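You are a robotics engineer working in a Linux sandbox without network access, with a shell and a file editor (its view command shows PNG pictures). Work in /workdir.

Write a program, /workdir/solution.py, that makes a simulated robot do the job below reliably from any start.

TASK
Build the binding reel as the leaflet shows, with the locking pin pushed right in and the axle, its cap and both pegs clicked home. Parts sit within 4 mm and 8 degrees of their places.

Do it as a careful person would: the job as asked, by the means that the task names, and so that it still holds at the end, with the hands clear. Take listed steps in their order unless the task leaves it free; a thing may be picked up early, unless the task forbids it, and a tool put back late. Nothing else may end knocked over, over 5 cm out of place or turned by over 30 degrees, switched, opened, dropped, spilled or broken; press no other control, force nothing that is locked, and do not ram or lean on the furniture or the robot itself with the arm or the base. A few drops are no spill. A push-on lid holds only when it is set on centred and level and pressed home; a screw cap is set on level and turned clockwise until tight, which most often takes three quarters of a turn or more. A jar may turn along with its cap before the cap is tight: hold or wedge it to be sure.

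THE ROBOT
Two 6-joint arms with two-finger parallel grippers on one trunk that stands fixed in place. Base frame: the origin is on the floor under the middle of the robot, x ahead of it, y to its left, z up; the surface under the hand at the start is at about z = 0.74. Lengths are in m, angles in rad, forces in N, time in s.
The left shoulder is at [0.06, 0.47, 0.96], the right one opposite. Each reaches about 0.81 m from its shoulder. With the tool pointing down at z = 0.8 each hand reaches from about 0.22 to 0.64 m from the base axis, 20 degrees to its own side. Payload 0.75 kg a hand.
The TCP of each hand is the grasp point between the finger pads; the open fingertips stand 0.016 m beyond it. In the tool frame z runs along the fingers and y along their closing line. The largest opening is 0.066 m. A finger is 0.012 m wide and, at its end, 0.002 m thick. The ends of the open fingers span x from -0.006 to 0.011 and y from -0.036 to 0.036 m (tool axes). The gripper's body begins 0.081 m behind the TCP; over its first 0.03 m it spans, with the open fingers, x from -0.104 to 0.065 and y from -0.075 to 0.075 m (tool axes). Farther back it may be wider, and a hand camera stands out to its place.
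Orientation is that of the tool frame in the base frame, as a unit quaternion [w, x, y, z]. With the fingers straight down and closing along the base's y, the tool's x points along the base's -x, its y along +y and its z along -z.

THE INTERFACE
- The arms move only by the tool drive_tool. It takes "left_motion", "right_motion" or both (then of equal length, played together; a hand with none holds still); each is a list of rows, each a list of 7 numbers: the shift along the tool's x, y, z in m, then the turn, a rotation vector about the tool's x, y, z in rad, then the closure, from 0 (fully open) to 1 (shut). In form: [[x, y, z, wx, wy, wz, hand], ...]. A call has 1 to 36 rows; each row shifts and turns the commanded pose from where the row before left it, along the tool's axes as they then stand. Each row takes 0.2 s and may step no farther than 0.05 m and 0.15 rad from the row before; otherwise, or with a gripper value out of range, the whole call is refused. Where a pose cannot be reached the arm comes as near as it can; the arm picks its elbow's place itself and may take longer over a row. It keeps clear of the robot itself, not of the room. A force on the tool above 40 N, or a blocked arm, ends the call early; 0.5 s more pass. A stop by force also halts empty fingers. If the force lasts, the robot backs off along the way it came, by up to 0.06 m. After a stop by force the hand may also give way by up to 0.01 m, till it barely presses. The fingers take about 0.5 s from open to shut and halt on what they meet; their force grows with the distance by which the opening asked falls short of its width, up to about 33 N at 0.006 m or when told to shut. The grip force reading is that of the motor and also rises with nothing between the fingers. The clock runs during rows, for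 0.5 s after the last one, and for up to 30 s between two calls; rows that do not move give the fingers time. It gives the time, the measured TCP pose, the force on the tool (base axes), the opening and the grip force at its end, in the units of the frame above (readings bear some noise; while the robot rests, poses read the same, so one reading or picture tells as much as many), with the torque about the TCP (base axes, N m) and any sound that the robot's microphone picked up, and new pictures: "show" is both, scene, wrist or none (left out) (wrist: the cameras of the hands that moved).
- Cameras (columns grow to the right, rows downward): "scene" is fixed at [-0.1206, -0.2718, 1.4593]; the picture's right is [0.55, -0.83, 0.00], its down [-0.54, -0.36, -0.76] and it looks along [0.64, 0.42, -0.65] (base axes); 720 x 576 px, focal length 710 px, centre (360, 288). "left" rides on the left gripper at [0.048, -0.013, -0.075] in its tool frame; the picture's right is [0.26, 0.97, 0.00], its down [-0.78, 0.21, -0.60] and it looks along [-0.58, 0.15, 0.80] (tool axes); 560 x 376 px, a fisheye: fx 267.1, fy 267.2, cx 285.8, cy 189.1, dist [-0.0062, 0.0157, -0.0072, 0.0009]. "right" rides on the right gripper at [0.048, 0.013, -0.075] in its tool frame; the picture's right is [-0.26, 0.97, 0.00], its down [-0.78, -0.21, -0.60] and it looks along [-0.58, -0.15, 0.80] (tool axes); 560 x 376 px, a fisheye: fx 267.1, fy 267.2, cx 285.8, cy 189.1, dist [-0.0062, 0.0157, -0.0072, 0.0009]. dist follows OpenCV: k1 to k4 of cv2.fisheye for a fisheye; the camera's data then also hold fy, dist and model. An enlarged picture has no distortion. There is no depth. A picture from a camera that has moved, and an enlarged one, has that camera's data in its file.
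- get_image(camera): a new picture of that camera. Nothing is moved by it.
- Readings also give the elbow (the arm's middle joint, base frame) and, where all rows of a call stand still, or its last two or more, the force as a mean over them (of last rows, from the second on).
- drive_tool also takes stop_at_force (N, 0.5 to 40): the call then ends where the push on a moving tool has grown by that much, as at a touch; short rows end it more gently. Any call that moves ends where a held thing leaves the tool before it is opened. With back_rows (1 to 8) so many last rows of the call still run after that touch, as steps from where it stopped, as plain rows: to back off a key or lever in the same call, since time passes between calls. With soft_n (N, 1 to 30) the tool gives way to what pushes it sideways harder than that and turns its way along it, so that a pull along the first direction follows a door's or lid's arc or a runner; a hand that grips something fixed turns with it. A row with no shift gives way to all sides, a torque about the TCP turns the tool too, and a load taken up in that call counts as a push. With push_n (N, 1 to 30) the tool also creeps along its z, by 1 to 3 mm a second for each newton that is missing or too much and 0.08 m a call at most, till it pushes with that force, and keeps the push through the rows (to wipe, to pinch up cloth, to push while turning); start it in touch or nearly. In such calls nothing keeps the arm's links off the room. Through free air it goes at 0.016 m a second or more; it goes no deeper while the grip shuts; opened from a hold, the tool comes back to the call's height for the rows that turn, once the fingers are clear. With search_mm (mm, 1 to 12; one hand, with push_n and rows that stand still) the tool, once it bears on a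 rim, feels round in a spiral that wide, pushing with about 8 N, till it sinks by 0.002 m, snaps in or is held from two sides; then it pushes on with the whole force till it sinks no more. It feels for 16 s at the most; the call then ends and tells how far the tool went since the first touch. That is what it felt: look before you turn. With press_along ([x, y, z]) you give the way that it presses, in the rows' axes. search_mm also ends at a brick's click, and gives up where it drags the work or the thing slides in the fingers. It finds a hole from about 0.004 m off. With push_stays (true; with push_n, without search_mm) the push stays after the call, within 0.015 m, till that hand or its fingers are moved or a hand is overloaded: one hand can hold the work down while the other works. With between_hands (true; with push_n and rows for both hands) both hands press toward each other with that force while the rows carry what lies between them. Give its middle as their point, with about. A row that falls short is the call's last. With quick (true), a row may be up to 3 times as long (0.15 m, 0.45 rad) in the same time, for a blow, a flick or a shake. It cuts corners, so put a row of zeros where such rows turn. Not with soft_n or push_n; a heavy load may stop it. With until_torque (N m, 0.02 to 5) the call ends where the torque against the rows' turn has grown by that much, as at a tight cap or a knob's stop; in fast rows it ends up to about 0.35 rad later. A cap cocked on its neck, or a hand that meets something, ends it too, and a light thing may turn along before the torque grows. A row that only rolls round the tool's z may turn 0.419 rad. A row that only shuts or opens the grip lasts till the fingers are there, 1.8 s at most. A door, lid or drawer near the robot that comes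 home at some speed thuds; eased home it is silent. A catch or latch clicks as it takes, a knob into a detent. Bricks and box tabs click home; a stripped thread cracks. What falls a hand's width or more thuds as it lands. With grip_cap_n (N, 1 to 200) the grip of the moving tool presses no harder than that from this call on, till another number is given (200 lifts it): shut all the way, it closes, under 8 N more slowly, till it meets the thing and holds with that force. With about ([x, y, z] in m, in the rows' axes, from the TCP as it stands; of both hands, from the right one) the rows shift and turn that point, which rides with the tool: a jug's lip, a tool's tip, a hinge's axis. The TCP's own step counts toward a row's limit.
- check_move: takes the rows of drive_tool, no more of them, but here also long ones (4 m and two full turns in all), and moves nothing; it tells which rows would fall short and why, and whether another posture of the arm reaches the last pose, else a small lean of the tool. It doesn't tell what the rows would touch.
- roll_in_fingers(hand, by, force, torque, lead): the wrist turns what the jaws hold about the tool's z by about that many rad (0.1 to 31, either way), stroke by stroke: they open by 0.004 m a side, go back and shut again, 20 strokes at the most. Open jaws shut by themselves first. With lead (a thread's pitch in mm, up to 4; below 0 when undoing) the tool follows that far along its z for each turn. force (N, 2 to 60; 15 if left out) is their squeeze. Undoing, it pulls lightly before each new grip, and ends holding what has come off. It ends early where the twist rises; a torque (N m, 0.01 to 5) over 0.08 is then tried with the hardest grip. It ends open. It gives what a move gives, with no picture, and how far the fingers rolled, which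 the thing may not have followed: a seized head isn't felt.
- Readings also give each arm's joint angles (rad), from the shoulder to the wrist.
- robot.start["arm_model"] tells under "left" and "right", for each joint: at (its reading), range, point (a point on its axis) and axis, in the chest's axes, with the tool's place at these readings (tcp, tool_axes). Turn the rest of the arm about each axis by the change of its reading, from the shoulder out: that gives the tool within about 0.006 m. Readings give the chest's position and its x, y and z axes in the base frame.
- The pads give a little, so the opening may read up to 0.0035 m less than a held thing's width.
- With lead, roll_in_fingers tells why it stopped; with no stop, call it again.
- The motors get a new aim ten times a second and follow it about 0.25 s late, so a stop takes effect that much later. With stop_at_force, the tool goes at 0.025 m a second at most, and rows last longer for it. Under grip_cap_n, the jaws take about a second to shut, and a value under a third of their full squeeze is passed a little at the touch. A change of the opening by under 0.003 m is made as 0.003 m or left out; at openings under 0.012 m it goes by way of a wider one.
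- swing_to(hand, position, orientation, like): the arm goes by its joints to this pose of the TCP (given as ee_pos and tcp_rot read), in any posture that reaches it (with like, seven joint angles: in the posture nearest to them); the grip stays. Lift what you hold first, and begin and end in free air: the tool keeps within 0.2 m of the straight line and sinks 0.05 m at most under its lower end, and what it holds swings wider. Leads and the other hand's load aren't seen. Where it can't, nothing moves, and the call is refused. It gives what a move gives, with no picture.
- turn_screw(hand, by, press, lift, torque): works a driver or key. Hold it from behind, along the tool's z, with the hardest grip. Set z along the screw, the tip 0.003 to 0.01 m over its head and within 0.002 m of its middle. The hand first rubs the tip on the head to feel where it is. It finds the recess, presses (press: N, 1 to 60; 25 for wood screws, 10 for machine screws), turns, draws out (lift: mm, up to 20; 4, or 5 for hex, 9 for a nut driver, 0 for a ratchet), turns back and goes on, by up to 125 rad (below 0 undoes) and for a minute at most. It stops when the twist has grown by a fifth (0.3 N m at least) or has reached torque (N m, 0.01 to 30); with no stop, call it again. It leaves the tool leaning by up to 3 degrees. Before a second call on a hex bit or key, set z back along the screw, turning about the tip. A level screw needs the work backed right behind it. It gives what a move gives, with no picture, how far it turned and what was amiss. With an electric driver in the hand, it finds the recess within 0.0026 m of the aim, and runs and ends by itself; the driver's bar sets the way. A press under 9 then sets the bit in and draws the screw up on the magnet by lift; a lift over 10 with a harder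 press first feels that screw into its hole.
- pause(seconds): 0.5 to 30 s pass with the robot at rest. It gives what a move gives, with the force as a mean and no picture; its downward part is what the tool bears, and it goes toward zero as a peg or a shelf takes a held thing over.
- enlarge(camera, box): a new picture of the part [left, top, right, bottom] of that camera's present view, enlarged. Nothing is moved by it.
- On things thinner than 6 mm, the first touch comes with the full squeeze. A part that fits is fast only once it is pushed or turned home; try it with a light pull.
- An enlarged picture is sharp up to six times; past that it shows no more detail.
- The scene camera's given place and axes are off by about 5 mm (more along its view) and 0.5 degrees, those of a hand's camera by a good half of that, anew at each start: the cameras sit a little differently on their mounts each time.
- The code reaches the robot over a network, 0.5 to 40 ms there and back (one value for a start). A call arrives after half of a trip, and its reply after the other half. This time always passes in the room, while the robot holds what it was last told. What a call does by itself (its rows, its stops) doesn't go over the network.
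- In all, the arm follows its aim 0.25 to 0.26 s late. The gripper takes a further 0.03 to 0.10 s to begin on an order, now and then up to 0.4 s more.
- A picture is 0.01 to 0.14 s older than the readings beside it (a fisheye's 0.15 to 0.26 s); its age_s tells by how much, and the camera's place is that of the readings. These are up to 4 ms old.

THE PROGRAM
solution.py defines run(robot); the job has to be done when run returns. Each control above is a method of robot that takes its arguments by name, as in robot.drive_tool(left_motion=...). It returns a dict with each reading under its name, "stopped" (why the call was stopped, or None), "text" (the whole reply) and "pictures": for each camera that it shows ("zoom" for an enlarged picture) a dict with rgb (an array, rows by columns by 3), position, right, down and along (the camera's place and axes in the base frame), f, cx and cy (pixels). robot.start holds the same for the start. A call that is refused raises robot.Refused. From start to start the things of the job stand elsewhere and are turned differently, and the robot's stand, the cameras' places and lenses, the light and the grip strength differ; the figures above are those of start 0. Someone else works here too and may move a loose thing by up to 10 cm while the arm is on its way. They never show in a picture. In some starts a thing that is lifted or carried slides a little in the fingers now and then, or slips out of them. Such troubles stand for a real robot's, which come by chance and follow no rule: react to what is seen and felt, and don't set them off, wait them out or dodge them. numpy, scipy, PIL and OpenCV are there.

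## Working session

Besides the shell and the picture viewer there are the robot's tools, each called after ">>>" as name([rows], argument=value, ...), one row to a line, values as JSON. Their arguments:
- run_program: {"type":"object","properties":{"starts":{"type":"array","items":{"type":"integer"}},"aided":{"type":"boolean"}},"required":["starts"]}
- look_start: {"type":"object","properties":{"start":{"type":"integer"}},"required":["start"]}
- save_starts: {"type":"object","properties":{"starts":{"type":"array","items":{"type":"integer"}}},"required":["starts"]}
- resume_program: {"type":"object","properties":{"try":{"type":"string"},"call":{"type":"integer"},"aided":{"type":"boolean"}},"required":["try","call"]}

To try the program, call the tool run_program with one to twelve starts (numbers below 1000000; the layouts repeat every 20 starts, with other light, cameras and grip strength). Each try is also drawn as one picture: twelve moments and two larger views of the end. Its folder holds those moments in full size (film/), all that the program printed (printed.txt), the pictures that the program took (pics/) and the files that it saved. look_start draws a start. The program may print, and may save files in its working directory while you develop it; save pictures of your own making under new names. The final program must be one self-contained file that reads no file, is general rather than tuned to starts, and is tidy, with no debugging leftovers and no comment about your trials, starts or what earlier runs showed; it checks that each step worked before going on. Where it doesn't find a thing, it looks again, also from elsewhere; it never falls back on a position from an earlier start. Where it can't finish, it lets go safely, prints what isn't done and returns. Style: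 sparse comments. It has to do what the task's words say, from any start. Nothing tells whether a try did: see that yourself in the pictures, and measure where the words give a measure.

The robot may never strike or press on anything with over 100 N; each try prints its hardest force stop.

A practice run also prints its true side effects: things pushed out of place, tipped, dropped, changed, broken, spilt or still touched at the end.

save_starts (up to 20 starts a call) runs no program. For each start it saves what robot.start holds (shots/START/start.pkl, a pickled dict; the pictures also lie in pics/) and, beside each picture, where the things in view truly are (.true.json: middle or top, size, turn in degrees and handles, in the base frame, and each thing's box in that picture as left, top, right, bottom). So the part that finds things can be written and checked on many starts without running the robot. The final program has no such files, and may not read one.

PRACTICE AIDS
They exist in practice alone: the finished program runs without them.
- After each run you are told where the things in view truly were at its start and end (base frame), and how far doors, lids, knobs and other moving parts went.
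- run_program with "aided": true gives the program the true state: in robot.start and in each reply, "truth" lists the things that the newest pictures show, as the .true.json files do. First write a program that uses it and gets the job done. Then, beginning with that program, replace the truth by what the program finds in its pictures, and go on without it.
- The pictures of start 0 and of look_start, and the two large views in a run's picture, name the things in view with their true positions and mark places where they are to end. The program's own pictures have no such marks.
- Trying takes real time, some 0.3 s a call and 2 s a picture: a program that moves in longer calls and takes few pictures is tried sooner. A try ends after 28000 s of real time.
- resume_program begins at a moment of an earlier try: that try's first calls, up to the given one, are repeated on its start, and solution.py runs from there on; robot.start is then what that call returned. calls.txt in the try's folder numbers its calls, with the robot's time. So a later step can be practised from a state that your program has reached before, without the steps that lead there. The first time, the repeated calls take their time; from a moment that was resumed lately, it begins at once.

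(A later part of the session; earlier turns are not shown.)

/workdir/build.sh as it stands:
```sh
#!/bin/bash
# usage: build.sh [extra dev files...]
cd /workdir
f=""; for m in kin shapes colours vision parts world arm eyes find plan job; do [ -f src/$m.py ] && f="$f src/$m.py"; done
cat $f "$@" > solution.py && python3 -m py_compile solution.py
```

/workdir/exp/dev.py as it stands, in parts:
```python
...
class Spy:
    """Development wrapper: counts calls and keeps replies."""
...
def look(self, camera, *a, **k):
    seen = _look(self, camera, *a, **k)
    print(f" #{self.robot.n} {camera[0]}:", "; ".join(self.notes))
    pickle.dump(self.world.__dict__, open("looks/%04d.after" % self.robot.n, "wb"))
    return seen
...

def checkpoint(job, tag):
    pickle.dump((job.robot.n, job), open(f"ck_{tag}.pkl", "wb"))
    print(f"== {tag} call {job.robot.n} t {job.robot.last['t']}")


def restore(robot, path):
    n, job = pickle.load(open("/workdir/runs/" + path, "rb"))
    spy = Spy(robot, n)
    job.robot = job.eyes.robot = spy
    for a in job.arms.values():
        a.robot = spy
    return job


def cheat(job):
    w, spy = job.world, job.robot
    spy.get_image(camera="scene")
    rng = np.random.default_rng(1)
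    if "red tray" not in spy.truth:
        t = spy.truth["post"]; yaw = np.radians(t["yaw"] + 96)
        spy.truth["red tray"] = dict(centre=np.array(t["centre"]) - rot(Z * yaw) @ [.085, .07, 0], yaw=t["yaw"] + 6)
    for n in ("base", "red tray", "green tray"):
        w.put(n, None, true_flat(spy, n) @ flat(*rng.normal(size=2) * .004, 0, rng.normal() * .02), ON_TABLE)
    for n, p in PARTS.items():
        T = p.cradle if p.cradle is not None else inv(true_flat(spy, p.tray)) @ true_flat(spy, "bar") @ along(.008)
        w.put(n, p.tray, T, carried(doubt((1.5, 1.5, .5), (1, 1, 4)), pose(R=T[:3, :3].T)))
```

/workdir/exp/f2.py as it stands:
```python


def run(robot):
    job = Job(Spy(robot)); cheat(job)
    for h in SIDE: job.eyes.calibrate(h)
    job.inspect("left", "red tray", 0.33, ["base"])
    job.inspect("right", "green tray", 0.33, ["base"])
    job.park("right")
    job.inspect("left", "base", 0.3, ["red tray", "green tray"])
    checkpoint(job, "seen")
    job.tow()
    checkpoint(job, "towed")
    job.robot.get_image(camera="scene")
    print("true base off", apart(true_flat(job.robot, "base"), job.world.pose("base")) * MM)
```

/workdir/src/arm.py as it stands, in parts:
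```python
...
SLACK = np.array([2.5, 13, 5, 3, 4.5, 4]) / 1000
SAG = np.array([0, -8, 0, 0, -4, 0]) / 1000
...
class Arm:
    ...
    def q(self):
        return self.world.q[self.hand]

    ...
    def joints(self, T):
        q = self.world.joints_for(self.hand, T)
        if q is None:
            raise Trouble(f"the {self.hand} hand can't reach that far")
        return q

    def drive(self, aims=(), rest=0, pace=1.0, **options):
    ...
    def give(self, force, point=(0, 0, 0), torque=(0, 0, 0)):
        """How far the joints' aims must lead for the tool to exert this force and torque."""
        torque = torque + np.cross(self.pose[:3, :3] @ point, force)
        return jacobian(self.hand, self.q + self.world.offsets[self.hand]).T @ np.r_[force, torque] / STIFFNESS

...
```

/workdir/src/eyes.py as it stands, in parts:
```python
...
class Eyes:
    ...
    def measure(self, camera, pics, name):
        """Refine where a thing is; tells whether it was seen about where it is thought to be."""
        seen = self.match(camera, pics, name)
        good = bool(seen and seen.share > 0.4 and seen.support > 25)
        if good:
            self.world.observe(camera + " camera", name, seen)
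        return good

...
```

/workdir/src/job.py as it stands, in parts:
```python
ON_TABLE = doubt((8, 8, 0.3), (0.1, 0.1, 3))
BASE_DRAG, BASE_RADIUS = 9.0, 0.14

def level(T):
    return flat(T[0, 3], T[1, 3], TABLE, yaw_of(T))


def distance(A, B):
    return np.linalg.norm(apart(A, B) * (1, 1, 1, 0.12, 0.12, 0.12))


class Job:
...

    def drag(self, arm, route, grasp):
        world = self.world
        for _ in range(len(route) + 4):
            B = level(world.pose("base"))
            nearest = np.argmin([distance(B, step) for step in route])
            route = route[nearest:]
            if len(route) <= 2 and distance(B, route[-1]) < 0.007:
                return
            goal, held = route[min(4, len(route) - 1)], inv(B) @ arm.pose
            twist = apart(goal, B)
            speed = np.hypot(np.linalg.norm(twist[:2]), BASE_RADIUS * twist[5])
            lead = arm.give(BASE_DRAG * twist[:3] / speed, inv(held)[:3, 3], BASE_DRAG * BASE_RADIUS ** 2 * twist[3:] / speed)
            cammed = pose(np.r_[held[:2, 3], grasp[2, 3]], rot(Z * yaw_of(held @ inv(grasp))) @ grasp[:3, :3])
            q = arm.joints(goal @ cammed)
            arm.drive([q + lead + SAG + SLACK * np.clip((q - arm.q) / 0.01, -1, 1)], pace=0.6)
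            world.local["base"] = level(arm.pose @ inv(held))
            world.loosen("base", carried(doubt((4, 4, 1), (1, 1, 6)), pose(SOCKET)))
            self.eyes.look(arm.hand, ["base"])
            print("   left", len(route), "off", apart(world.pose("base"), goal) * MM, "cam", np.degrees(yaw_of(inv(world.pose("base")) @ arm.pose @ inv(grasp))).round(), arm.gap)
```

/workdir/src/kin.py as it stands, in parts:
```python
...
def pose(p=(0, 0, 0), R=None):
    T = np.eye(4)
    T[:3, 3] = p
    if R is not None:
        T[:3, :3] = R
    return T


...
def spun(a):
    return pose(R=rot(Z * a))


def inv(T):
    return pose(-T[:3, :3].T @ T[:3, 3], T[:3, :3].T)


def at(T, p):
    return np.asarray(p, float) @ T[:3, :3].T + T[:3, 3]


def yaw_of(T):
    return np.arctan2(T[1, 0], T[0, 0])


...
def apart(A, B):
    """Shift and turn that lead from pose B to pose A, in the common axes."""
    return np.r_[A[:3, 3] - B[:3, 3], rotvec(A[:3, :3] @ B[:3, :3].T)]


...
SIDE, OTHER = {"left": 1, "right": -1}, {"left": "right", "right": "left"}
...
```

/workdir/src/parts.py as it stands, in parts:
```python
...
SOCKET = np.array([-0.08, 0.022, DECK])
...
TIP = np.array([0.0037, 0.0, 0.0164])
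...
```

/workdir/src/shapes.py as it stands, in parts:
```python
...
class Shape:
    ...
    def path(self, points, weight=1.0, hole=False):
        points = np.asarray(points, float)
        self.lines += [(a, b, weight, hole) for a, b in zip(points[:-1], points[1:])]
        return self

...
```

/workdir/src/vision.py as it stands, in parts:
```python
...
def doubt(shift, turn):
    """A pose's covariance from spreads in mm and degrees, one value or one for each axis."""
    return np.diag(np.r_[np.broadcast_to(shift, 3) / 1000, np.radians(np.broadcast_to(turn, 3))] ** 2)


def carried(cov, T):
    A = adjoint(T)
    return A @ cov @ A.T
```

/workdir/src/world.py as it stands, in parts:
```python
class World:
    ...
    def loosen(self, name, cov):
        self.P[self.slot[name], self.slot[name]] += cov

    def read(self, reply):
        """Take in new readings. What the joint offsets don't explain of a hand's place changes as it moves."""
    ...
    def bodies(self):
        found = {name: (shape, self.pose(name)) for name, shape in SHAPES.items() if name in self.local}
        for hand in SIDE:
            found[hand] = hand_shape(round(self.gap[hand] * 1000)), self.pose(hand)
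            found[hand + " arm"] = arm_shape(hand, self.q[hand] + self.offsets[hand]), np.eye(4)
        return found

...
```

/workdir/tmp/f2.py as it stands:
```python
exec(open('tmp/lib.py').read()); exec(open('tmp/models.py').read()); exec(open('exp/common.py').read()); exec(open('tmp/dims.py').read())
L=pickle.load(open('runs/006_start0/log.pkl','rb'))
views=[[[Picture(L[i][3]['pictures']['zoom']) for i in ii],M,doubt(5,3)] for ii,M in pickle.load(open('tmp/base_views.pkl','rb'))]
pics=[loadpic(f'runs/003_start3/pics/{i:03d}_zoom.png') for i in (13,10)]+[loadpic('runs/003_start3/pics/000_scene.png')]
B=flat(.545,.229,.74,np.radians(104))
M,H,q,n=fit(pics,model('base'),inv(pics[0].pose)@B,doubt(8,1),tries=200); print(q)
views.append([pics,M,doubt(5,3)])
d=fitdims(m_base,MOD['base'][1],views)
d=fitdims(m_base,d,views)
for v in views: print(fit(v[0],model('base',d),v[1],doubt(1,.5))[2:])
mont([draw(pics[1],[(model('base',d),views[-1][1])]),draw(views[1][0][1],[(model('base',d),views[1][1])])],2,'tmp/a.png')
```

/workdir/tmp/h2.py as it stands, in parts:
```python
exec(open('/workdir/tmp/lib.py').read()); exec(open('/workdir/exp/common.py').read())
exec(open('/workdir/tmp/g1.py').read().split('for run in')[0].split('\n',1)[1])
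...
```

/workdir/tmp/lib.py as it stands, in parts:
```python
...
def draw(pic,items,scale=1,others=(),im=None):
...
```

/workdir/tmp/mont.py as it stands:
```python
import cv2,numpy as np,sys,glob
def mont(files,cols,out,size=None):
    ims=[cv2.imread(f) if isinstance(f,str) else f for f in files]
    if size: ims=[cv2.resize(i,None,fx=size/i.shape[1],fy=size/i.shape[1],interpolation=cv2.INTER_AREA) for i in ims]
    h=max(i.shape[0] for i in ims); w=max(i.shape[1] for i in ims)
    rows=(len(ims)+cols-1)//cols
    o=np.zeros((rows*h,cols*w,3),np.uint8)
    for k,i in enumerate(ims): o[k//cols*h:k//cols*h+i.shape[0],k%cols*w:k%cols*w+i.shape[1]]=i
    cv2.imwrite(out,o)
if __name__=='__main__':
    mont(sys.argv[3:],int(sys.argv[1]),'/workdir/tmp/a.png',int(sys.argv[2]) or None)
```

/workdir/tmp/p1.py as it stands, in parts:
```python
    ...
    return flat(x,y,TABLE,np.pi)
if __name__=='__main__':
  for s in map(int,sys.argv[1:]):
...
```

>>> run_program(starts=[0,29], aided=true)

```text
start 0: the program crashed; ended at 33 s after 17 calls; force stops 0; side effects: none; picture: runs/015_start0/film.png
truly, at the start (base frame, m): reel base middle [0.465, 0.23, 0.766], turned -24.0 degrees; reel post middle [0.579, 0.61, 0.808], turned -96.0 degrees; locking pin middle [0.432, 0.616, 0.757], turned -90.0 degrees; spacer middle [0.421, -0.079, 0.761], turned -161.0 degrees; plain disc middle [0.565, -0.047, 0.803], turned -164.0 degrees; binding roll middle [0.567, -0.114, 0.786], turned -161.0 degrees; crank disc middle [0.569, -0.195, 0.803], turned 92.0 degrees; guide bar middle [0.524, 0.49, 0.754], turned -90.0 degrees; reel axle middle [0.449, 0.513, 0.765], turned -91.0 degrees; axle cap middle [0.423, -0.161, 0.762], turned 95.0 degrees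; guide peg middle [0.594, 0.52, 0.776], turned -90.0 degrees; guide peg middle [0.594, 0.46, 0.776], turned -90.0 degrees; green parts tray middle [0.492, -0.13, 0.755], turned -89.0 degrees
truly, at the end (base frame, m): reel base middle [0.465, 0.23, 0.766], turned -24.0 degrees; reel post middle [0.579, 0.61, 0.808], turned -96.0 degrees; locking pin middle [0.432, 0.616, 0.757], turned -90.0 degrees; spacer middle [0.421, -0.079, 0.761], turned -161.0 degrees; plain disc middle [0.565, -0.047, 0.803], turned -164.0 degrees; binding roll middle [0.567, -0.114, 0.786], turned -161.0 degrees; crank disc middle [0.569, -0.195, 0.803], turned 92.0 degrees; guide bar middle [0.524, 0.49, 0.754], turned -90.0 degrees; reel axle middle [0.449, 0.513, 0.765], turned -91.0 degrees; axle cap middle [0.423, -0.161, 0.762], turned 95.0 degrees; guide peg middle [0.594, 0.52, 0.776], turned -90.0 degrees; guide peg middle [0.594, 0.46, 0.776], turned -90.0 degrees; red parts tray middle [0.494, 0.541, 0.754], turned -90.0 degrees; binding reel leaflet middle [0.795, 0.184, 0.873], turned -97.0 degrees
 #4 l: left 0.82/560 4.2mm 0.8d
 #7 r: right 0.84/605 4.1mm 0.5d
 #10 l: red tray 0.99/222 8.0mm 1.7d; base -
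 #13 r: green tray 0.89/208 20.1mm 5.7d; base 0.93/180 6.9mm 2.8d
 #17 l: base 0.97/268 3.6mm 1.1d; red tray 0.89/179 7.9mm 0.3d; green tray -
Traceback (most recent call last):
  File "solution.py", line 1313, in run
    checkpoint(job, "seen")
    ~~~~~~~~~~^^^^^^^^^^^^^
  File "solution.py", line 1279, in checkpoint
    pickle.dump((job.robot.n, job), open(f"ck_{tag}.pkl", "wb"))
    ~~~~~~~~~~~^^^^^^^^^^^^^^^^^^^^^^^^^^^^^^^^^^^^^^^^^^^^^^^^^
_pickle.PicklingError: Can't pickle <class '<run_path>.Job'>: import of module '<run_path>' failed

start 29: the program crashed; ended at 27 s after 17 calls; force stops 0; side effects: none; picture: runs/015_start29/film.png
truly, at the start (base frame, m): reel base middle [0.434, 0.262, 0.766], turned -86.0 degrees; reel post middle [0.529, 0.66, 0.808], turned -96.0 degrees; locking pin middle [0.382, 0.665, 0.757], turned -90.0 degrees; spacer middle [0.372, 0.011, 0.761], turned -164.0 degrees; plain disc middle [0.517, 0.038, 0.803], turned -167.0 degrees; binding roll middle [0.516, -0.029, 0.786], turned -164.0 degrees; crank disc middle [0.515, -0.11, 0.803], turned 89.0 degrees; guide bar middle [0.474, 0.588, 0.754], turned -99.0 degrees; reel axle middle [0.399, 0.562, 0.765], turned -91.0 degrees; axle cap middle [0.37, -0.071, 0.762], turned 92.0 degrees; guide peg middle [0.544, 0.57, 0.776], turned -90.0 degrees; guide peg middle [0.544, 0.51, 0.776], turned -90.0 degrees; green parts tray middle [0.441, -0.042, 0.755], turned -91.0 degrees; red parts tray middle [0.444, 0.59, 0.754], turned -90.0 degrees; binding reel leaflet middle [0.748, 0.219, 0.873], turned -81.0 degrees
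truly, at the end (base frame, m): reel base middle [0.434, 0.262, 0.766], turned -86.0 degrees; reel post middle [0.529, 0.66, 0.808], turned -96.0 degrees; locking pin middle [0.382, 0.665, 0.757], turned -90.0 degrees; spacer middle [0.372, 0.011, 0.761], turned -164.0 degrees; plain disc middle [0.517, 0.038, 0.803], turned -167.0 degrees; binding roll middle [0.516, -0.029, 0.786], turned -164.0 degrees; crank disc middle [0.515, -0.11, 0.803], turned 89.0 degrees; guide bar middle [0.474, 0.588, 0.754], turned -99.0 degrees; reel axle middle [0.399, 0.562, 0.765], turned -91.0 degrees; axle cap middle [0.37, -0.071, 0.762], turned 92.0 degrees; guide peg middle [0.544, 0.57, 0.776], turned -90.0 degrees; guide peg middle [0.544, 0.51, 0.776], turned -90.0 degrees; binding reel leaflet middle [0.748, 0.219, 0.873], turned -81.0 degrees; red parts tray middle [0.444, 0.59, 0.754], turned -90.0 degrees; green parts tray middle [0.441, -0.042, 0.755], turned -91.0 degrees
 #4 l: left 0.76/580 10.8mm 0.3d
 #7 r: right 0.89/627 1.8mm 0.7d
 #10 l: red tray 0.91/222 17.0mm 4.9d; base -
 #13 r: green tray 0.89/208 13.5mm 3.1d; base -
 #17 l: base 0.92/254 6.7mm 1.5d; red tray 0.83/149 14.9mm 0.3d; green tray -
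Traceback (most recent call last):
  File "solution.py", line 1313, in run
    checkpoint(job, "seen")
    ~~~~~~~~~~^^^^^^^^^^^^^
  File "solution.py", line 1279, in checkpoint
    pickle.dump((job.robot.n, job), open(f"ck_{tag}.pkl", "wb"))
    ~~~~~~~~~~~^^^^^^^^^^^^^^^^^^^^^^^^^^^^^^^^^^^^^^^^^^^^^^^^^
_pickle.PicklingError: Can't pickle <class '<run_path>.Job'>: import of module '<run_path>' failed
```

```bash
cd /workdir && python3 - <<'E'
s=open('exp/dev.py').read()
a=s.index('def checkpoint'); b=s.index('def cheat')
s=s[:a]+'''def checkpoint(job, tag):
    plain = lambda o: {k: v for k, v in o.__dict__.items() if k not in ("robot", "world", "eyes", "arms", "pics", "lens")}
    pickle.dump((job.robot.n, job.world.__dict__, plain(job), plain(job.eyes), {k: v.__dict__ for k, v in job.eyes.lens.items()},
                 {h: plain(a) for h, a in job.arms.items()}), open(f"ck_{tag}.pkl", "wb"))
    print(f"== {tag} call {job.robot.n} t {job.robot.last['t']}")


def restore(robot, path):
    n, w, j, e, lens, arms = pickle.load(open("/workdir/runs/" + path, "rb"))
    spy = Spy(robot, n)
    def make(cls, d, **k):
        o = cls.__new__(cls); o.__dict__.update(d, **k); return o
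    world = make(World, w)
    return make(Job, j, robot=spy, world=world, eyes=make(Eyes, e, robot=spy, world=world, lens={k: make(Picture, v) for k, v in lens.items()}),
                arms={h: make(Arm, d, robot=spy, world=world) for h, d in arms.items()})


'''+s[b:]
s=s.replace('''MM = np''','''say, TRACE = print, open("trace.txt", "w", buffering=1)
def print(*a, **k): say(*a, **k, file=TRACE)
MM = np''')
open('exp/dev.py','w').write(s)
E
./build.sh exp/dev.py exp/f2.py
```

```text
(no output)
```

>>> run_program(starts=[0], aided=true)

```text
start 0: the program ran to its end; ended at 528 s after 498 calls; force stops 0; side effects: none; picture: runs/016_start0/film.png
truly, at the start (base frame, m): reel base middle [0.465, 0.23, 0.766], turned -24.0 degrees; reel post middle [0.579, 0.61, 0.808], turned -96.0 degrees; locking pin middle [0.432, 0.616, 0.757], turned -90.0 degrees; spacer middle [0.421, -0.079, 0.761], turned -161.0 degrees; plain disc middle [0.565, -0.047, 0.803], turned -164.0 degrees; binding roll middle [0.567, -0.114, 0.786], turned -161.0 degrees; crank disc middle [0.569, -0.195, 0.803], turned 92.0 degrees; guide bar middle [0.524, 0.49, 0.754], turned -90.0 degrees; reel axle middle [0.449, 0.513, 0.765], turned -91.0 degrees; axle cap middle [0.423, -0.161, 0.762], turned 95.0 degrees; guide peg middle [0.594, 0.52, 0.776], turned -90.0 degrees; guide peg middle [0.594, 0.46, 0.776], turned -90.0 degrees; green parts tray middle [0.492, -0.13, 0.755], turned -89.0 degrees
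truly, at the end (base frame, m): reel base middle [0.474, 0.206, 0.766], turned -135.0 degrees; reel post middle [0.579, 0.61, 0.808], turned -96.0 degrees; locking pin middle [0.432, 0.616, 0.757], turned -90.0 degrees; spacer middle [0.421, -0.079, 0.761], turned -161.0 degrees; plain disc middle [0.565, -0.047, 0.803], turned -164.0 degrees; binding roll middle [0.567, -0.114, 0.786], turned -161.0 degrees; crank disc middle [0.569, -0.195, 0.803], turned 92.0 degrees; guide bar middle [0.524, 0.49, 0.754], turned -90.0 degrees; reel axle middle [0.449, 0.513, 0.765], turned -91.0 degrees; axle cap middle [0.423, -0.161, 0.762], turned 95.0 degrees; guide peg middle [0.594, 0.52, 0.776], turned -90.0 degrees; guide peg middle [0.594, 0.46, 0.776], turned -90.0 degrees; binding reel leaflet middle [0.795, 0.184, 0.873], turned -97.0 degrees; green parts tray middle [0.492, -0.13, 0.755], turned -89.0 degrees; red parts tray middle [0.494, 0.541, 0.754], turned -90.0 degrees
```

```bash
cd /workdir && cat runs/016_start0/trace.txt | cut -c1-170 | tail -n +6
```

```text
== seen call 17 t 32.2
tow left 59 59
 #21 l: base 0.88/310 0.7mm 0.2d
 #26 l: base 0.86/325 5.0mm 2.5d
   left 59 off [ 1.78 -0.65  0.3   0.01  0.06  2.45] cam -3.0 0.0483
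 #29 l: base 0.86/296 18.7mm 12.6d
   left 55 off [ 1.05 -0.47  0.1  -0.13  0.03  5.87] cam -16.0 0.053
 #32 l: base 0.87/292 0.6mm 0.5d
   left 53 off [-10.59  -6.22   0.18  -0.01  -0.13  -4.86] cam -18.0 0.0541
 #35 l: base 0.89/302 6.8mm 1.7d
   left 48 off [-11.24   0.44   0.05   0.03  -0.19  -5.29] cam -16.0 0.053
 #38 l: base 0.86/301 2.5mm 0.7d
   left 43 off [-8.49  2.36 -0.28  0.1  -0.22 -2.62] cam -17.0 0.0534
 #41 l: base 0.85/302 3.6mm 0.4d
   left 38 off [-12.72   6.07  -0.14   0.01  -0.23  -4.52] cam -17.0 0.0534
 #44 l: base 0.84/304 5.5mm 1.6d
   left 33 off [-8.7   8.64 -0.49  0.02 -0.35 -4.01] cam -16.0 0.053
   #45 drive_tool ['stopped in row 5 (left hand): the held thing left the tool; the commanded pose is now the measured one'] stopped in row 5 (left hand): the held thing 
 #47 l: base 0.33/119 11.0mm 14.6d
   left 28 off [-11.26  -6.75   0.     0.     0.   -10.89] cam -16.0 0.0
 #50 l: base 0.08/35 15.5mm 7.1d
   left 21 off [ 11.91  23.04   0.     0.     0.   -11.71] cam -16.0 0.0
 #53 l: base 0.33/81 15.5mm 30.0d
   left 14 off [-33.9  -36.41   0.     0.     0.    -1.13] cam -16.0 0.0
 #56 l: base 0.22/80 8.8mm 4.2d
   left 4 off [ -9.12 -27.7    0.     0.     0.     2.99] cam -16.0 0.0
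 #59 l: base 0.06/30 24.0mm 9.9d
   left 1 off [36.55 54.38  0.    0.    0.   -5.97] cam -16.0 0.0
 #62 l: base 0.10/37 5.5mm 8.4d
   left 1 off [-38.29 -41.22   0.     0.     0.     5.47] cam -16.0 0.0
 #65 l: base 0.02/10 55.9mm 36.9d
   left 1 off [46.07 49.97  0.    0.    0.   -5.53] cam -15.0 0.0
 #68 l: base 0.25/66 88.8mm 45.0d
   left 1 off [-39.95 -42.82   0.     0.     0.     5.29] cam -15.0 0.0
 #71 l: base 0.21/85 52.2mm 7.7d
   left 1 off [47.95 48.34  0.    0.    0.   -5.4 ] cam -15.0 0.0
 #74 l: base 0.21/58 56.9mm 5.4d
   left 1 off [-44.63 -41.     0.     0.     0.     5.5 ] cam -15.0 0.0
 #77 l: base 0.07/26 47.6mm 12.5d
   left 1 off [45.   49.45  0.    0.    0.   -5.04] cam -15.0 0.0
 #80 l: base 0.13/38 45.7mm 10.3d
   left 1 off [-41.36 -40.4    0.     0.     0.     5.4 ] cam -15.0 0.0
 #83 l: base 0.31/76 55.5mm 24.4d
   left 1 off [48.06 49.92  0.    0.    0.   -5.27] cam -15.0 0.0
 #86 l: base 0.18/38 41.4mm 11.4d
   left 1 off [-42.5  -41.31   0.     0.     0.     5.27] cam -14.0 0.0
 #89 l: base 0.30/72 55.0mm 24.1d
   left 1 off [43.76 47.91  0.    0.    0.   -5.21] cam -14.0 0.0
 #92 l: base 0.10/34 16.1mm 4.9d
   left 1 off [-42.98 -43.5    0.     0.     0.     5.16] cam -14.0 0.0
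 #95 l: base 0.27/60 46.4mm 16.4d
   left 1 off [45.27 47.59  0.    0.    0.   -4.97] cam -14.0 0.0
 #98 l: base 0.11/24 12.8mm 12.1d
   left 1 off [-39.54 -43.01   0.     0.     0.     5.11] cam -14.0 0.0
 #101 l: base 0.27/61 47.4mm 16.0d
   left 1 off [45.07 50.26  0.    0.    0.   -5.24] cam -14.0 0.0
 #104 l: base 0.13/28 20.9mm 14.9d
   left 1 off [-40.8  -41.36   0.     0.     0.     5.07] cam -13.0 0.0
 #107 l: base 0.00/13 79.2mm 31.1d
   left 1 off [46.83 51.51  0.    0.    0.   -5.06] cam -13.0 0.0
 #110 l: base 0.29/70 97.7mm 43.8d
   left 1 off [-42.97 -41.25   0.     0.     0.     4.6 ] cam -13.0 0.0
 #113 l: base 0.22/68 63.6mm 21.3d
   left 1 off [47.33 49.2   0.    0.    0.   -4.85] cam -13.0 0.0
 #116 l: base 0.24/57 95.4mm 44.9d
   left 1 off [-39.97 -38.55   0.     0.     0.     5.25] cam -13.0 0.0
 #119 l: base 0.26/71 68.3mm 23.0d
   left 1 off [45.14 47.75  0.    0.    0.   -5.07] cam -13.0 0.0
 #122 l: base 0.31/73 96.6mm 43.7d
   left 1 off [-42.08 -40.68   0.     0.     0.     4.75] cam -12.0 0.0
 #125 l: base 0.02/30 77.0mm 29.4d
   left 1 off [47.23 48.9   0.    0.    0.   -4.75] cam -12.0 0.0
 #128 l: base 0.22/53 95.8mm 43.3d
   left 1 off [-41.12 -41.01   0.     0.     0.     4.59] cam -12.0 0.0
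 #131 l: base 0.24/69 59.6mm 24.9d
   left 1 off [44.46 49.5   0.    0.    0.   -4.95] cam -12.0 0.0
 #134 l: base 0.22/67 53.9mm 41.6d
   left 1 off [-41.22 -39.68   0.     0.     0.     5.05] cam -11.0 0.0
 #137 l: base 0.25/65 59.2mm 30.4d
   left 1 off [47.57 47.73  0.    0.    0.   -4.71] cam -11.0 0.0
 #140 l: base 0.17/50 94.6mm 43.6d
   left 1 off [-41.32 -38.97   0.     0.     0.     4.79] cam -11.0 0.0
 #143 l: base 0.23/59 63.3mm 17.6d
   left 1 off [47.52 50.8   0.    0.    0.   -4.71] cam -11.0 0.0
 #146 l: base 0.27/74 80.1mm 20.0d
   left 1 off [-42.54 -40.63   0.     0.     0.     4.54] cam -11.0 0.0
 #149 l: base 0.40/92 51.2mm 16.1d
   left 1 off [45.16 48.49  0.    0.    0.   -4.9 ] cam -10.0 0.0
 #152 l: base 0.31/79 81.9mm 15.1d
   left 1 off [-40.44 -38.95   0.     0.     0.     4.83] cam -10.0 0.0
 #155 l: base 0.27/62 47.2mm 16.9d
   left 1 off [42.96 48.87  0.    0.    0.   -4.83] cam -10.0 0.0
 #158 l: base 0.13/46 14.9mm 3.1d
   left 1 off [-39.41 -39.02   0.     0.     0.     4.59] cam -10.0 0.0
 #161 l: base 0.17/50 68.5mm 17.0d
   left 1 off [45.25 47.    0.    0.    0.   -4.33] cam -10.0 0.0
 #164 l: base 0.36/87 70.9mm 19.7d
   left 1 off [-43.09 -38.69   0.     0.     0.     4.28] cam -10.0 0.0
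 #167 l: base 0.27/63 43.1mm 16.4d
   left 1 off [44.51 47.15  0.    0.    0.   -4.45] cam -9.0 0.0
 #170 l: base 0.32/62 35.2mm 7.5d
   left 1 off [-43.14 -39.91   0.     0.     0.     4.45] cam -9.0 0.0
 #173 l: base 0.25/73 45.7mm 18.1d
   left 1 off [46.46 47.71  0.    0.    0.   -4.55] cam -9.0 0.0
 #176 l: base 0.32/93 92.0mm 10.3d
   left 1 off [-41.16 -38.98   0.     0.     0.     4.42] cam -9.0 0.0
 #179 l: base 0.35/82 44.9mm 26.7d
   left 1 off [46.81 47.88  0.    0.    0.   -4.48] cam -9.0 0.0
 #182 l: base 0.33/98 89.9mm 16.3d
   left 1 off [-40.46 -39.77   0.     0.     0.     4.36] cam -8.0 0.0
 #185 l: base 0.24/63 58.7mm 18.1d
   left 1 off [43.42 46.77  0.    0.    0.   -4.33] cam -8.0 0.0
 #188 l: base 0.23/71 83.2mm 6.4d
   left 1 off [-42.82 -39.74   0.     0.     0.     4.29] cam -8.0 0.0
 #191 l: base 0.26/72 45.6mm 16.1d
   left 1 off [44.02 47.77  0.    0.    0.   -4.57] cam -8.0 0.0
 #194 l: base 0.29/84 109.3mm 15.4d
   left 1 off [-41.93 -38.14   0.     0.     0.     4.42] cam -8.0 0.0
 #197 l: base 0.33/77 39.0mm 25.1d
   left 1 off [44.51 45.55  0.    0.    0.   -4.48] cam -7.0 0.0
 #200 l: base 0.29/78 114.2mm 9.7d
   left 1 off [-40.51 -38.35   0.     0.     0.     4.28] cam -7.0 0.0
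 #203 l: base 0.14/55 39.7mm 37.8d
   left 1 off [46.48 46.8   0.    0.    0.   -4.43] cam -7.0 0.0
 #206 l: base 0.05/16 117.0mm 53.3d
   left 1 off [-39.99 -39.25   0.     0.     0.     4.37] cam -7.0 0.0
 #209 l: base 0.16/47 64.6mm 17.4d
   left 1 off [48.74 46.43  0.    0.    0.   -4.47] cam -7.0 0.0
 #212 l: base 0.25/77 101.9mm 8.0d
   left 1 off [-43.63 -36.86   0.     0.     0.     4.04] cam -6.0 0.0
 #217 l: base 0.26/94 8.9mm 2.4d; red tray -; green tray 0.58/82 2.1mm 0.6d
base off [-43.63 -36.86   0.     0.     0.     4.04]
tow left 15 15
 #221 l: base 0.19/98 3.1mm 3.1d
 #226 l: base 0.07/24 14.2mm 11.5d
   left 15 off [33.83 42.62  0.    0.    0.   -1.65] cam 0.0 0.0
 #229 l: base 0.37/163 22.1mm 6.5d
   left 5 off [-39.5  -37.66   0.     0.     0.     0.37] cam 1.0 0.0
 #232 l: base 0.04/21 65.5mm 34.8d
   left 1 off [37.85 46.63  0.    0.    0.   -2.12] cam 1.0 0.0
 #235 l: base 0.18/86 5.7mm 8.4d
   left 1 off [-41.56 -41.39   0.     0.     0.     2.82] cam 1.0 0.0
 #238 l: base 0.04/20 25.6mm 10.7d
   left 1 off [36.13 45.83  0.    0.    0.   -3.07] cam 1.0 0.0
 #241 l: base 0.34/158 12.6mm 10.4d
   left 1 off [-40.38 -40.03   0.     0.     0.     3.11] cam 2.0 0.0
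 #244 l: base 0.03/12 61.9mm 33.6d
   left 1 off [38.53 45.53  0.    0.    0.   -3.21] cam 2.0 0.0
 #247 l: base 0.34/160 13.7mm 13.1d
   left 1 off [-39.97 -41.58   0.     0.     0.     3.04] cam 2.0 0.0
 #250 l: base 0.33/109 23.1mm 34.1d
   left 1 off [39.46 42.97  0.    0.    0.   -3.16] cam 2.0 0.0
 #253 l: base 0.17/79 16.5mm 15.3d
   left 1 off [-41.38 -38.31   0.     0.     0.     3.11] cam 2.0 0.0
 #256 l: base 0.17/38 36.1mm 39.2d
   left 1 off [39.95 44.42  0.    0.    0.   -3.01] cam 3.0 0.0
 #259 l: base 0.29/121 16.1mm 14.2d
   left 1 off [-40.69 -37.79   0.     0.     0.     2.62] cam 3.0 0.0
 #262 l: base 0.09/27 17.8mm 36.2d
   left 1 off [40.25 42.24  0.    0.    0.   -2.42] cam 3.0 0.0
 #265 l: base 0.33/141 7.9mm 11.0d
   left 1 off [-43.48 -39.64   0.     0.     0.     2.53] cam 3.0 0.0
 #268 l: base 0.02/14 20.3mm 18.1d
   left 1 off [39.5  43.95  0.    0.    0.   -2.82] cam 4.0 0.0
 #271 l: base 0.14/62 18.5mm 9.0d
   left 1 off [-41.88 -39.46   0.     0.     0.     2.49] cam 4.0 0.0
 #274 l: base 0.04/24 8.1mm 14.1d
   left 1 off [39.49 43.46  0.    0.    0.   -2.45] cam 4.0 0.0
 #277 l: base 0.15/58 13.0mm 14.1d
   left 1 off [-39.92 -35.96   0.     0.     0.     2.15] cam 5.0 0.0
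 #280 l: base 0.03/15 36.7mm 11.4d
   left 1 off [38.94 43.58  0.    0.    0.   -2.52] cam 5.0 0.0
 #285 l: base 0.04/28 22.5mm 0.6d; red tray -; green tray 1.00/21 2.3mm 0.4d
base off [38.94 43.58  0.    0.    0.   -2.52]
tow left 10 10
 #289 l: base 0.02/22 9.0mm 4.0d
 #294 l: base 0.22/100 17.7mm 3.2d
   left 10 off [-33.79 -44.52   0.     0.     0.     4.38] cam 0.0 0.0
 #297 l: base 0.09/33 52.7mm 25.6d
   left 1 off [34.71 42.93  0.    0.    0.   -7.9 ] cam 1.0 0.0
 #300 l: base 0.39/143 6.7mm 2.8d
   left 1 off [-34.91 -42.79   0.     0.     0.     4.76] cam 1.0 0.0
 #303 l: base 0.03/19 10.4mm 9.8d
   left 1 off [41.41 42.36  0.    0.    0.   -4.34] cam 2.0 0.0
 #306 l: base 0.33/152 12.4mm 9.9d
   left 1 off [-39.82 -41.17   0.     0.     0.     2.76] cam 2.0 0.0
 #309 l: base 0.03/15 5.6mm 15.6d
   left 1 off [41.77 44.13  0.    0.    0.   -3.02] cam 2.0 0.0
 #312 l: base 0.32/149 11.2mm 10.6d
   left 1 off [-39.72 -41.39   0.     0.     0.     2.54] cam 3.0 0.0
 #315 l: base 0.08/56 62.4mm 4.4d
   left 1 off [41.78 42.51  0.    0.    0.   -2.98] cam 3.0 0.0
 #318 l: base 0.16/76 13.6mm 14.6d
   left 1 off [-39.87 -41.06   0.     0.     0.     2.49] cam 3.0 0.0
 #321 l: base 0.06/71 58.4mm 10.1d
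   left 1 off [41.73 42.6   0.    0.    0.   -2.9 ] cam 3.0 0.0
 #324 l: base 0.16/75 13.1mm 15.9d
   left 1 off [-41.81 -41.61   0.     0.     0.     2.12] cam 4.0 0.0
 #327 l: base 0.01/3 48.8mm 35.7d
   left 1 off [41.37 44.48  0.    0.    0.   -2.66] cam 4.0 0.0
 #330 l: base 0.34/137 12.0mm 9.4d
   left 1 off [-40.26 -39.9    0.     0.     0.     2.02] cam 4.0 0.0
 #333 l: base 0.11/82 70.3mm 5.0d
   left 1 off [41.66 38.69  0.    0.    0.   -2.35] cam 4.0 0.0
 #338 l: base 0.02/16 2.1mm 2.0d; red tray -; green tray 0.96/35 1.8mm 0.3d
base off [41.66 38.69  0.    0.    0.   -2.35]
tow left 10 10
 #342 l: base 0.02/15 8.4mm 2.7d
 #347 l: base 0.21/99 14.6mm 6.2d
   left 10 off [-33.9  -42.58   0.     0.     0.     4.79] cam 0.0 0.0
 #350 l: base 0.02/9 5.1mm 3.5d
   left 1 off [31.98 42.27  0.    0.    0.   -7.64] cam 1.0 0.0
 #353 l: base 0.37/136 4.0mm 2.6d
   left 1 off [-35.95 -39.98   0.     0.     0.     5.39] cam 1.0 0.0
 #356 l: base 0.03/21 3.8mm 12.8d
   left 1 off [36.97 45.62  0.    0.    0.   -4.13] cam 1.0 0.0
 #359 l: base 0.31/147 14.1mm 10.3d
   left 1 off [-41.99 -42.4    0.     0.     0.     3.79] cam 1.0 0.0
 #362 l: base 0.05/19 61.5mm 33.1d
   left 1 off [36.28 42.97  0.    0.    0.   -2.74] cam 2.0 0.0
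 #365 l: base 0.33/161 13.2mm 12.3d
   left 1 off [-38.2  -40.23   0.     0.     0.     2.87] cam 2.0 0.0
 #368 l: base 0.04/9 21.3mm 17.4d
   left 1 off [37.   43.66  0.    0.    0.   -2.68] cam 2.0 0.0
 #371 l: base 0.32/161 15.9mm 13.2d
   left 1 off [-38.36 -41.21   0.     0.     0.     2.95] cam 2.0 0.0
 #374 l: base 0.03/12 14.7mm 25.6d
   left 1 off [38.93 43.25  0.    0.    0.   -2.38] cam 2.0 0.0
 #377 l: base 0.17/78 12.1mm 15.8d
   left 1 off [-40.39 -39.03   0.     0.     0.     2.67] cam 2.0 0.0
 #380 l: base 0.06/79 59.3mm 8.2d
   left 1 off [39.61 42.62  0.    0.    0.   -2.24] cam 3.0 0.0
 #383 l: base 0.14/61 8.5mm 12.6d
   left 1 off [-39.64 -39.55   0.     0.     0.     2.59] cam 3.0 0.0
 #386 l: base 0.09/25 21.9mm 34.8d
   left 1 off [39.96 42.8   0.    0.    0.   -2.23] cam 3.0 0.0
 #391 l: base 0.02/19 3.3mm 2.7d; red tray -; green tray 1.00/22 1.2mm 0.2d
base off [39.96 42.8   0.    0.    0.   -2.23]
tow left 10 10
 #395 l: base 0.02/19 7.8mm 1.4d
 #400 l: base 0.23/94 22.1mm 2.8d
   left 10 off [-35.17 -44.11   0.     0.     0.     4.66] cam 0.0 0.0
 #403 l: base 0.04/20 24.5mm 16.5d
   left 1 off [33.31 41.84  0.    0.    0.   -7.3 ] cam 1.0 0.0
 #406 l: base 0.36/143 7.0mm 9.1d
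   left 1 off [-35.75 -42.95   0.     0.     0.     5.35] cam 1.0 0.0
 #409 l: base 0.05/23 10.9mm 10.9d
   left 1 off [41.6  43.56  0.    0.    0.   -4.15] cam 1.0 0.0
 #412 l: base 0.30/140 15.1mm 9.4d
   left 1 off [-40.29 -40.12   0.     0.     0.     3.28] cam 2.0 0.0
 #415 l: base 0.03/14 4.7mm 16.2d
   left 1 off [38.48 43.08  0.    0.    0.   -2.85] cam 2.0 0.0
 #418 l: base 0.31/146 17.5mm 11.0d
   left 1 off [-39.39 -42.41   0.     0.     0.     2.77] cam 3.0 0.0
 #421 l: base 0.04/22 18.3mm 12.7d
   left 1 off [41.83 43.29  0.    0.    0.   -2.58] cam 3.0 0.0
 #424 l: base 0.31/145 17.7mm 11.3d
   left 1 off [-42.05 -41.59   0.     0.     0.     2.25] cam 3.0 0.0
 #427 l: base 0.06/17 33.1mm 23.7d
   left 1 off [40.17 41.81  0.    0.    0.   -2.44] cam 4.0 0.0
 #430 l: base 0.15/71 12.2mm 16.2d
   left 1 off [-39.54 -40.26   0.     0.     0.     2.55] cam 4.0 0.0
 #433 l: base 0.03/16 20.6mm 18.1d
   left 1 off [39.39 44.13  0.    0.    0.   -2.6 ] cam 4.0 0.0
 #436 l: base 0.14/62 9.7mm 15.8d
   left 1 off [-40.77 -38.56   0.     0.     0.     2.45] cam 4.0 0.0
 #439 l: base 0.04/21 17.2mm 20.2d
   left 1 off [36.18 43.23  0.    0.    0.   -2.62] cam 5.0 0.0
 #444 l: base 0.01/14 9.1mm 1.5d; red tray -; green tray 1.00/23 1.4mm 0.2d
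base off [36.18 43.23  0.    0.    0.   -2.62]
tow left 10 10
 #448 l: base 0.01/16 11.0mm 4.5d
 #453 l: base 0.27/116 22.5mm 5.1d
   left 10 off [-32.99 -42.21   0.     0.     0.     5.08] cam 0.0 0.0
 #456 l: base 0.01/5 21.0mm 2.0d
   left 1 off [33.08 39.93  0.    0.    0.   -7.86] cam 1.0 0.0
 #459 l: base 0.17/77 3.9mm 4.2d
   left 1 off [-35.01 -41.82   0.     0.     0.     5.55] cam 1.0 0.0
 #462 l: base 0.03/17 8.2mm 15.7d
   left 1 off [36.36 44.86  0.    0.    0.   -4.3 ] cam 1.0 0.0
 #465 l: base 0.40/138 12.2mm 5.1d
   left 1 off [-49.29 -39.    -2.31   0.87  -1.68   8.09] cam -4.0 0.0
 #468 l: base 0.04/17 4.8mm 6.0d
   left 1 off [42.06 44.32  0.    0.    0.   -4.86] cam -3.0 0.0
 #471 l: base 0.44/141 6.3mm 2.8d
   left 1 off [-41.26 -37.77   1.56  -0.46   1.37   6.68] cam -5.0 0.0
 #474 l: base 0.03/17 6.1mm 4.7d
   left 1 off [42.84 42.64  0.    0.    0.   -5.32] cam -5.0 0.0
 #477 l: base 0.46/143 5.0mm 3.6d
   left 1 off [-39.05 -40.34  -3.02  -0.4   -1.62   7.82] cam -8.0 0.0
 #480 l: base 0.05/19 5.5mm 2.4d
   left 1 off [43.84 43.62  0.    0.    0.   -5.33] cam -8.0 0.0
 #483 l: base 0.49/148 6.5mm 3.7d
   left 1 off [-50.85 -40.32  -0.91   0.97  -1.03   7.67] cam -11.0 0.0
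 #486 l: base 0.04/14 9.2mm 5.8d
   left 1 off [43.42 44.94  0.    0.    0.   -5.04] cam -11.0 0.0
 #489 l: base 0.51/147 10.0mm 3.8d
   left 1 off [-54.66 -40.33  -0.94  -1.72  -0.57   7.45] cam -14.0 0.0
 #492 l: base 0.04/15 7.1mm 5.0d
   left 1 off [43.7  42.98  0.    0.    0.   -4.64] cam -14.0 0.0
 #497 l: base 0.03/28 15.7mm 1.2d; red tray -; green tray 1.00/7 1.9mm 0.1d
base off [43.7  42.98  0.    0.    0.   -4.64]
== towed call 497 t 527.4
true base off [-16.36  43.02   0.     0.     0.    55.65]
```

```bash
cd /workdir && cat > tmp/v.py <<'E'
# usage: v.py run size look[:pic] ...   overlays of the estimates after each look -> tmp/a.png
exec(open('/workdir/tmp/lib.py').read())
def mk(cls,d): o=cls.__new__(cls); o.__dict__.update(d); return o
def load_look(run,n,after=True):
    d=glob.glob(f'/workdir/runs/{run}*')[0]+'/looks/%04d'%n
    cam,w,pics=pickle.load(open(d+'.pkl','rb'))
    if after and os.path.exists(d+'.after'): w=pickle.load(open(d+'.after','rb'))
    out=[]
    for p in pics:
        p=mk(Picture,p); p.rgb=p.rgb.astype(np.float32); p.tone=np.log(p.rgb+25); out.append(p)
    return cam,mk(World,w),out
def shown(cam,W,pic,raw=False,hands=False):
    if raw: return np.clip(pic.rgb,0,255).astype(np.uint8)[...,::-1].copy()
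    V=inv(W.pose(cam+' camera')); B={n:(s,V@T) for n,(s,T) in W.bodies().items()}
    return draw(pic,[v for n,v in B.items() if 'arm' not in n and (hands or n not in SIDE)],others=[v for n,v in B.items() if 'arm' in n or (n in SIDE and not hands)])
if __name__=='__main__':
    run,size=sys.argv[1],int(sys.argv[2]); ims=[]
    for a in sys.argv[3:]:
        raw='r' in a; hands='h' in a; before='b' in a; a=a.strip('rhb'); n,_,i=a.partition(':')
        cam,W,pics=load_look(run,int(n),not before)
        for k in ([int(i)] if i else range(len(pics))):
            im=shown(cam,W,pics[k],raw,hands)
            if not raw and size<500:
                r=shown(cam,W,pics[k],True); m=cv2.dilate((im!=r).any(2).astype(np.uint8),np.ones((2,2)))>0
                g=(im[...,1]==255)&(im[...,0]==0); g=cv2.dilate(g.astype(np.uint8),np.ones((2,2)))>0
                r[m]=(255,0,255); r[g]=(0,255,0); im=r
            cv2.putText(im,f'{n} {cam}',(5,25),0,.8,(255,255,0),2); ims.append(im)
    mont(ims,1400//size,'/workdir/tmp/a.png',size)
E
python3 tmp/v.py 016 460 26 35 44; python3 - <<'E'
exec(open('/workdir/tmp/v.py').read().split("if __name__")[0])
for n in range(26,45,3):
    cam,W,p=load_look('016',n); G=inv(W.pose('base'))@W.pose('left'); print(n,(at(G,TIP)-SOCKET)*1000,G[:3,2],G[:3,1],W.q['left'])
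E
```

```text
26 [ 0.03 -1.89  5.72] [ 0.03  0.33 -0.94] [-1.    0.05 -0.01] [ 0.73  0.58  1.74 -0.4   0.94  2.11]
29 [ 0.17 -0.42  5.81] [ 0.06  0.34 -0.94] [-0.96  0.28  0.04] [ 0.7   0.54  1.84 -0.5   0.8   1.73]
32 [0.09 1.67 6.21] [ 0.06  0.34 -0.94] [-0.95  0.31  0.04] [ 0.65  0.49  1.93 -0.55  0.63  1.41]
35 [0.04 6.09 6.08] [ 0.07  0.34 -0.94] [-0.96  0.28  0.03] [ 0.54  0.49  1.93 -0.48  0.48  0.96]
38 [ 0.16 10.38  5.2 ] [ 0.08  0.33 -0.94] [-0.96  0.29  0.02] [ 0.45  0.53  1.85 -0.23  0.43  0.39]
41 [ 0.08 14.97  3.91] [ 0.07  0.32 -0.94] [-0.96  0.29  0.03] [ 0.4   0.6   1.72  0.08  0.48 -0.29]
44 [ 0.13 19.28  3.99] [ 0.07  0.32 -0.94] [-0.96  0.27  0.02] [ 0.37  0.69  1.53  0.26  0.62 -0.74]
```

View /workdir/tmp/a.png

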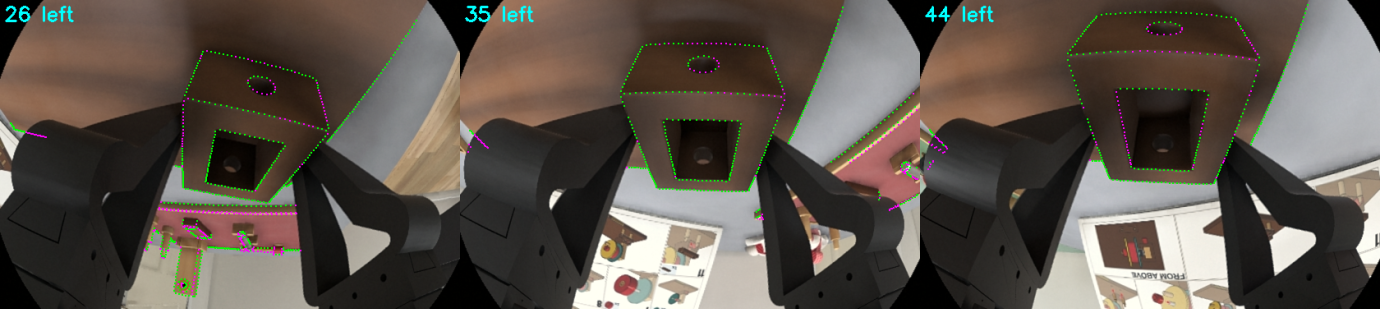

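```bash
cd /workdir && python3 - <<'E'
s=open('src/job.py').read()
a=s.index('    def drag(')
s=s[:a]+'''    def drag(self, arm, route, grasp):
        """Follow the route until it ends or the fingers have crept too far along the socket."""
        world = self.world
        for _ in range(len(route) // 3 + 4):
            B = level(world.pose("base"))
            route = route[np.argmin([distance(B, step) for step in route]):]
            goal, held = route[min(5, len(route) - 1)], inv(B) @ arm.pose
            crept = at(held, TIP) - at(grasp, TIP)
            print("   left", len(route), "crept", crept * 1000, "off", apart(B, route[0])[[0, 1, 5]] * MM[[0, 1, 5]], "cam", np.degrees(yaw_of(held @ inv(grasp))).round(), arm.gap)
            if distance(B, route[-1]) < 0.008 or abs(crept[1]) > 0.012 or crept[2] > 0.012 or arm.gap < 0.04:
                return
            twist = apart(goal, B)
            twist *= BASE_DRAG / np.hypot(np.linalg.norm(twist[:2]), BASE_RADIUS * twist[5])
            lead = arm.give(twist[:3], inv(held)[:3, 3], BASE_RADIUS ** 2 * twist[3:])
            cammed = pose(SOCKET) @ spun(yaw_of(held @ inv(grasp))) @ pose(-SOCKET) @ grasp
            q = arm.joints(goal @ cammed)
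            arm.drive([q + lead + SAG + SLACK * np.clip((q - arm.q) / 0.01, -1, 1)] * 2 + [q + 0.6 * lead + SAG], pace=0.7)
            world.local["base"] = level(arm.pose @ inv(held))
            world.loosen("base", carried(doubt((4, 4, 1), (1, 1, 6)), pose(SOCKET)))
            if not self.eyes.look(arm.hand, ["base"]):
                return
'''
s=s.replace('9.0, 0.14','9.0, 0.13')
open('src/job.py','w').write(s)
s=open('src/eyes.py').read()
s=s.replace("seen.share > 0.4 and","seen.share > (0.6 if name == \"base\" else 0.4) and")
open('src/eyes.py','w').write(s)
E
./build.sh exp/dev.py exp/f2.py
```

```text
(no output)
```

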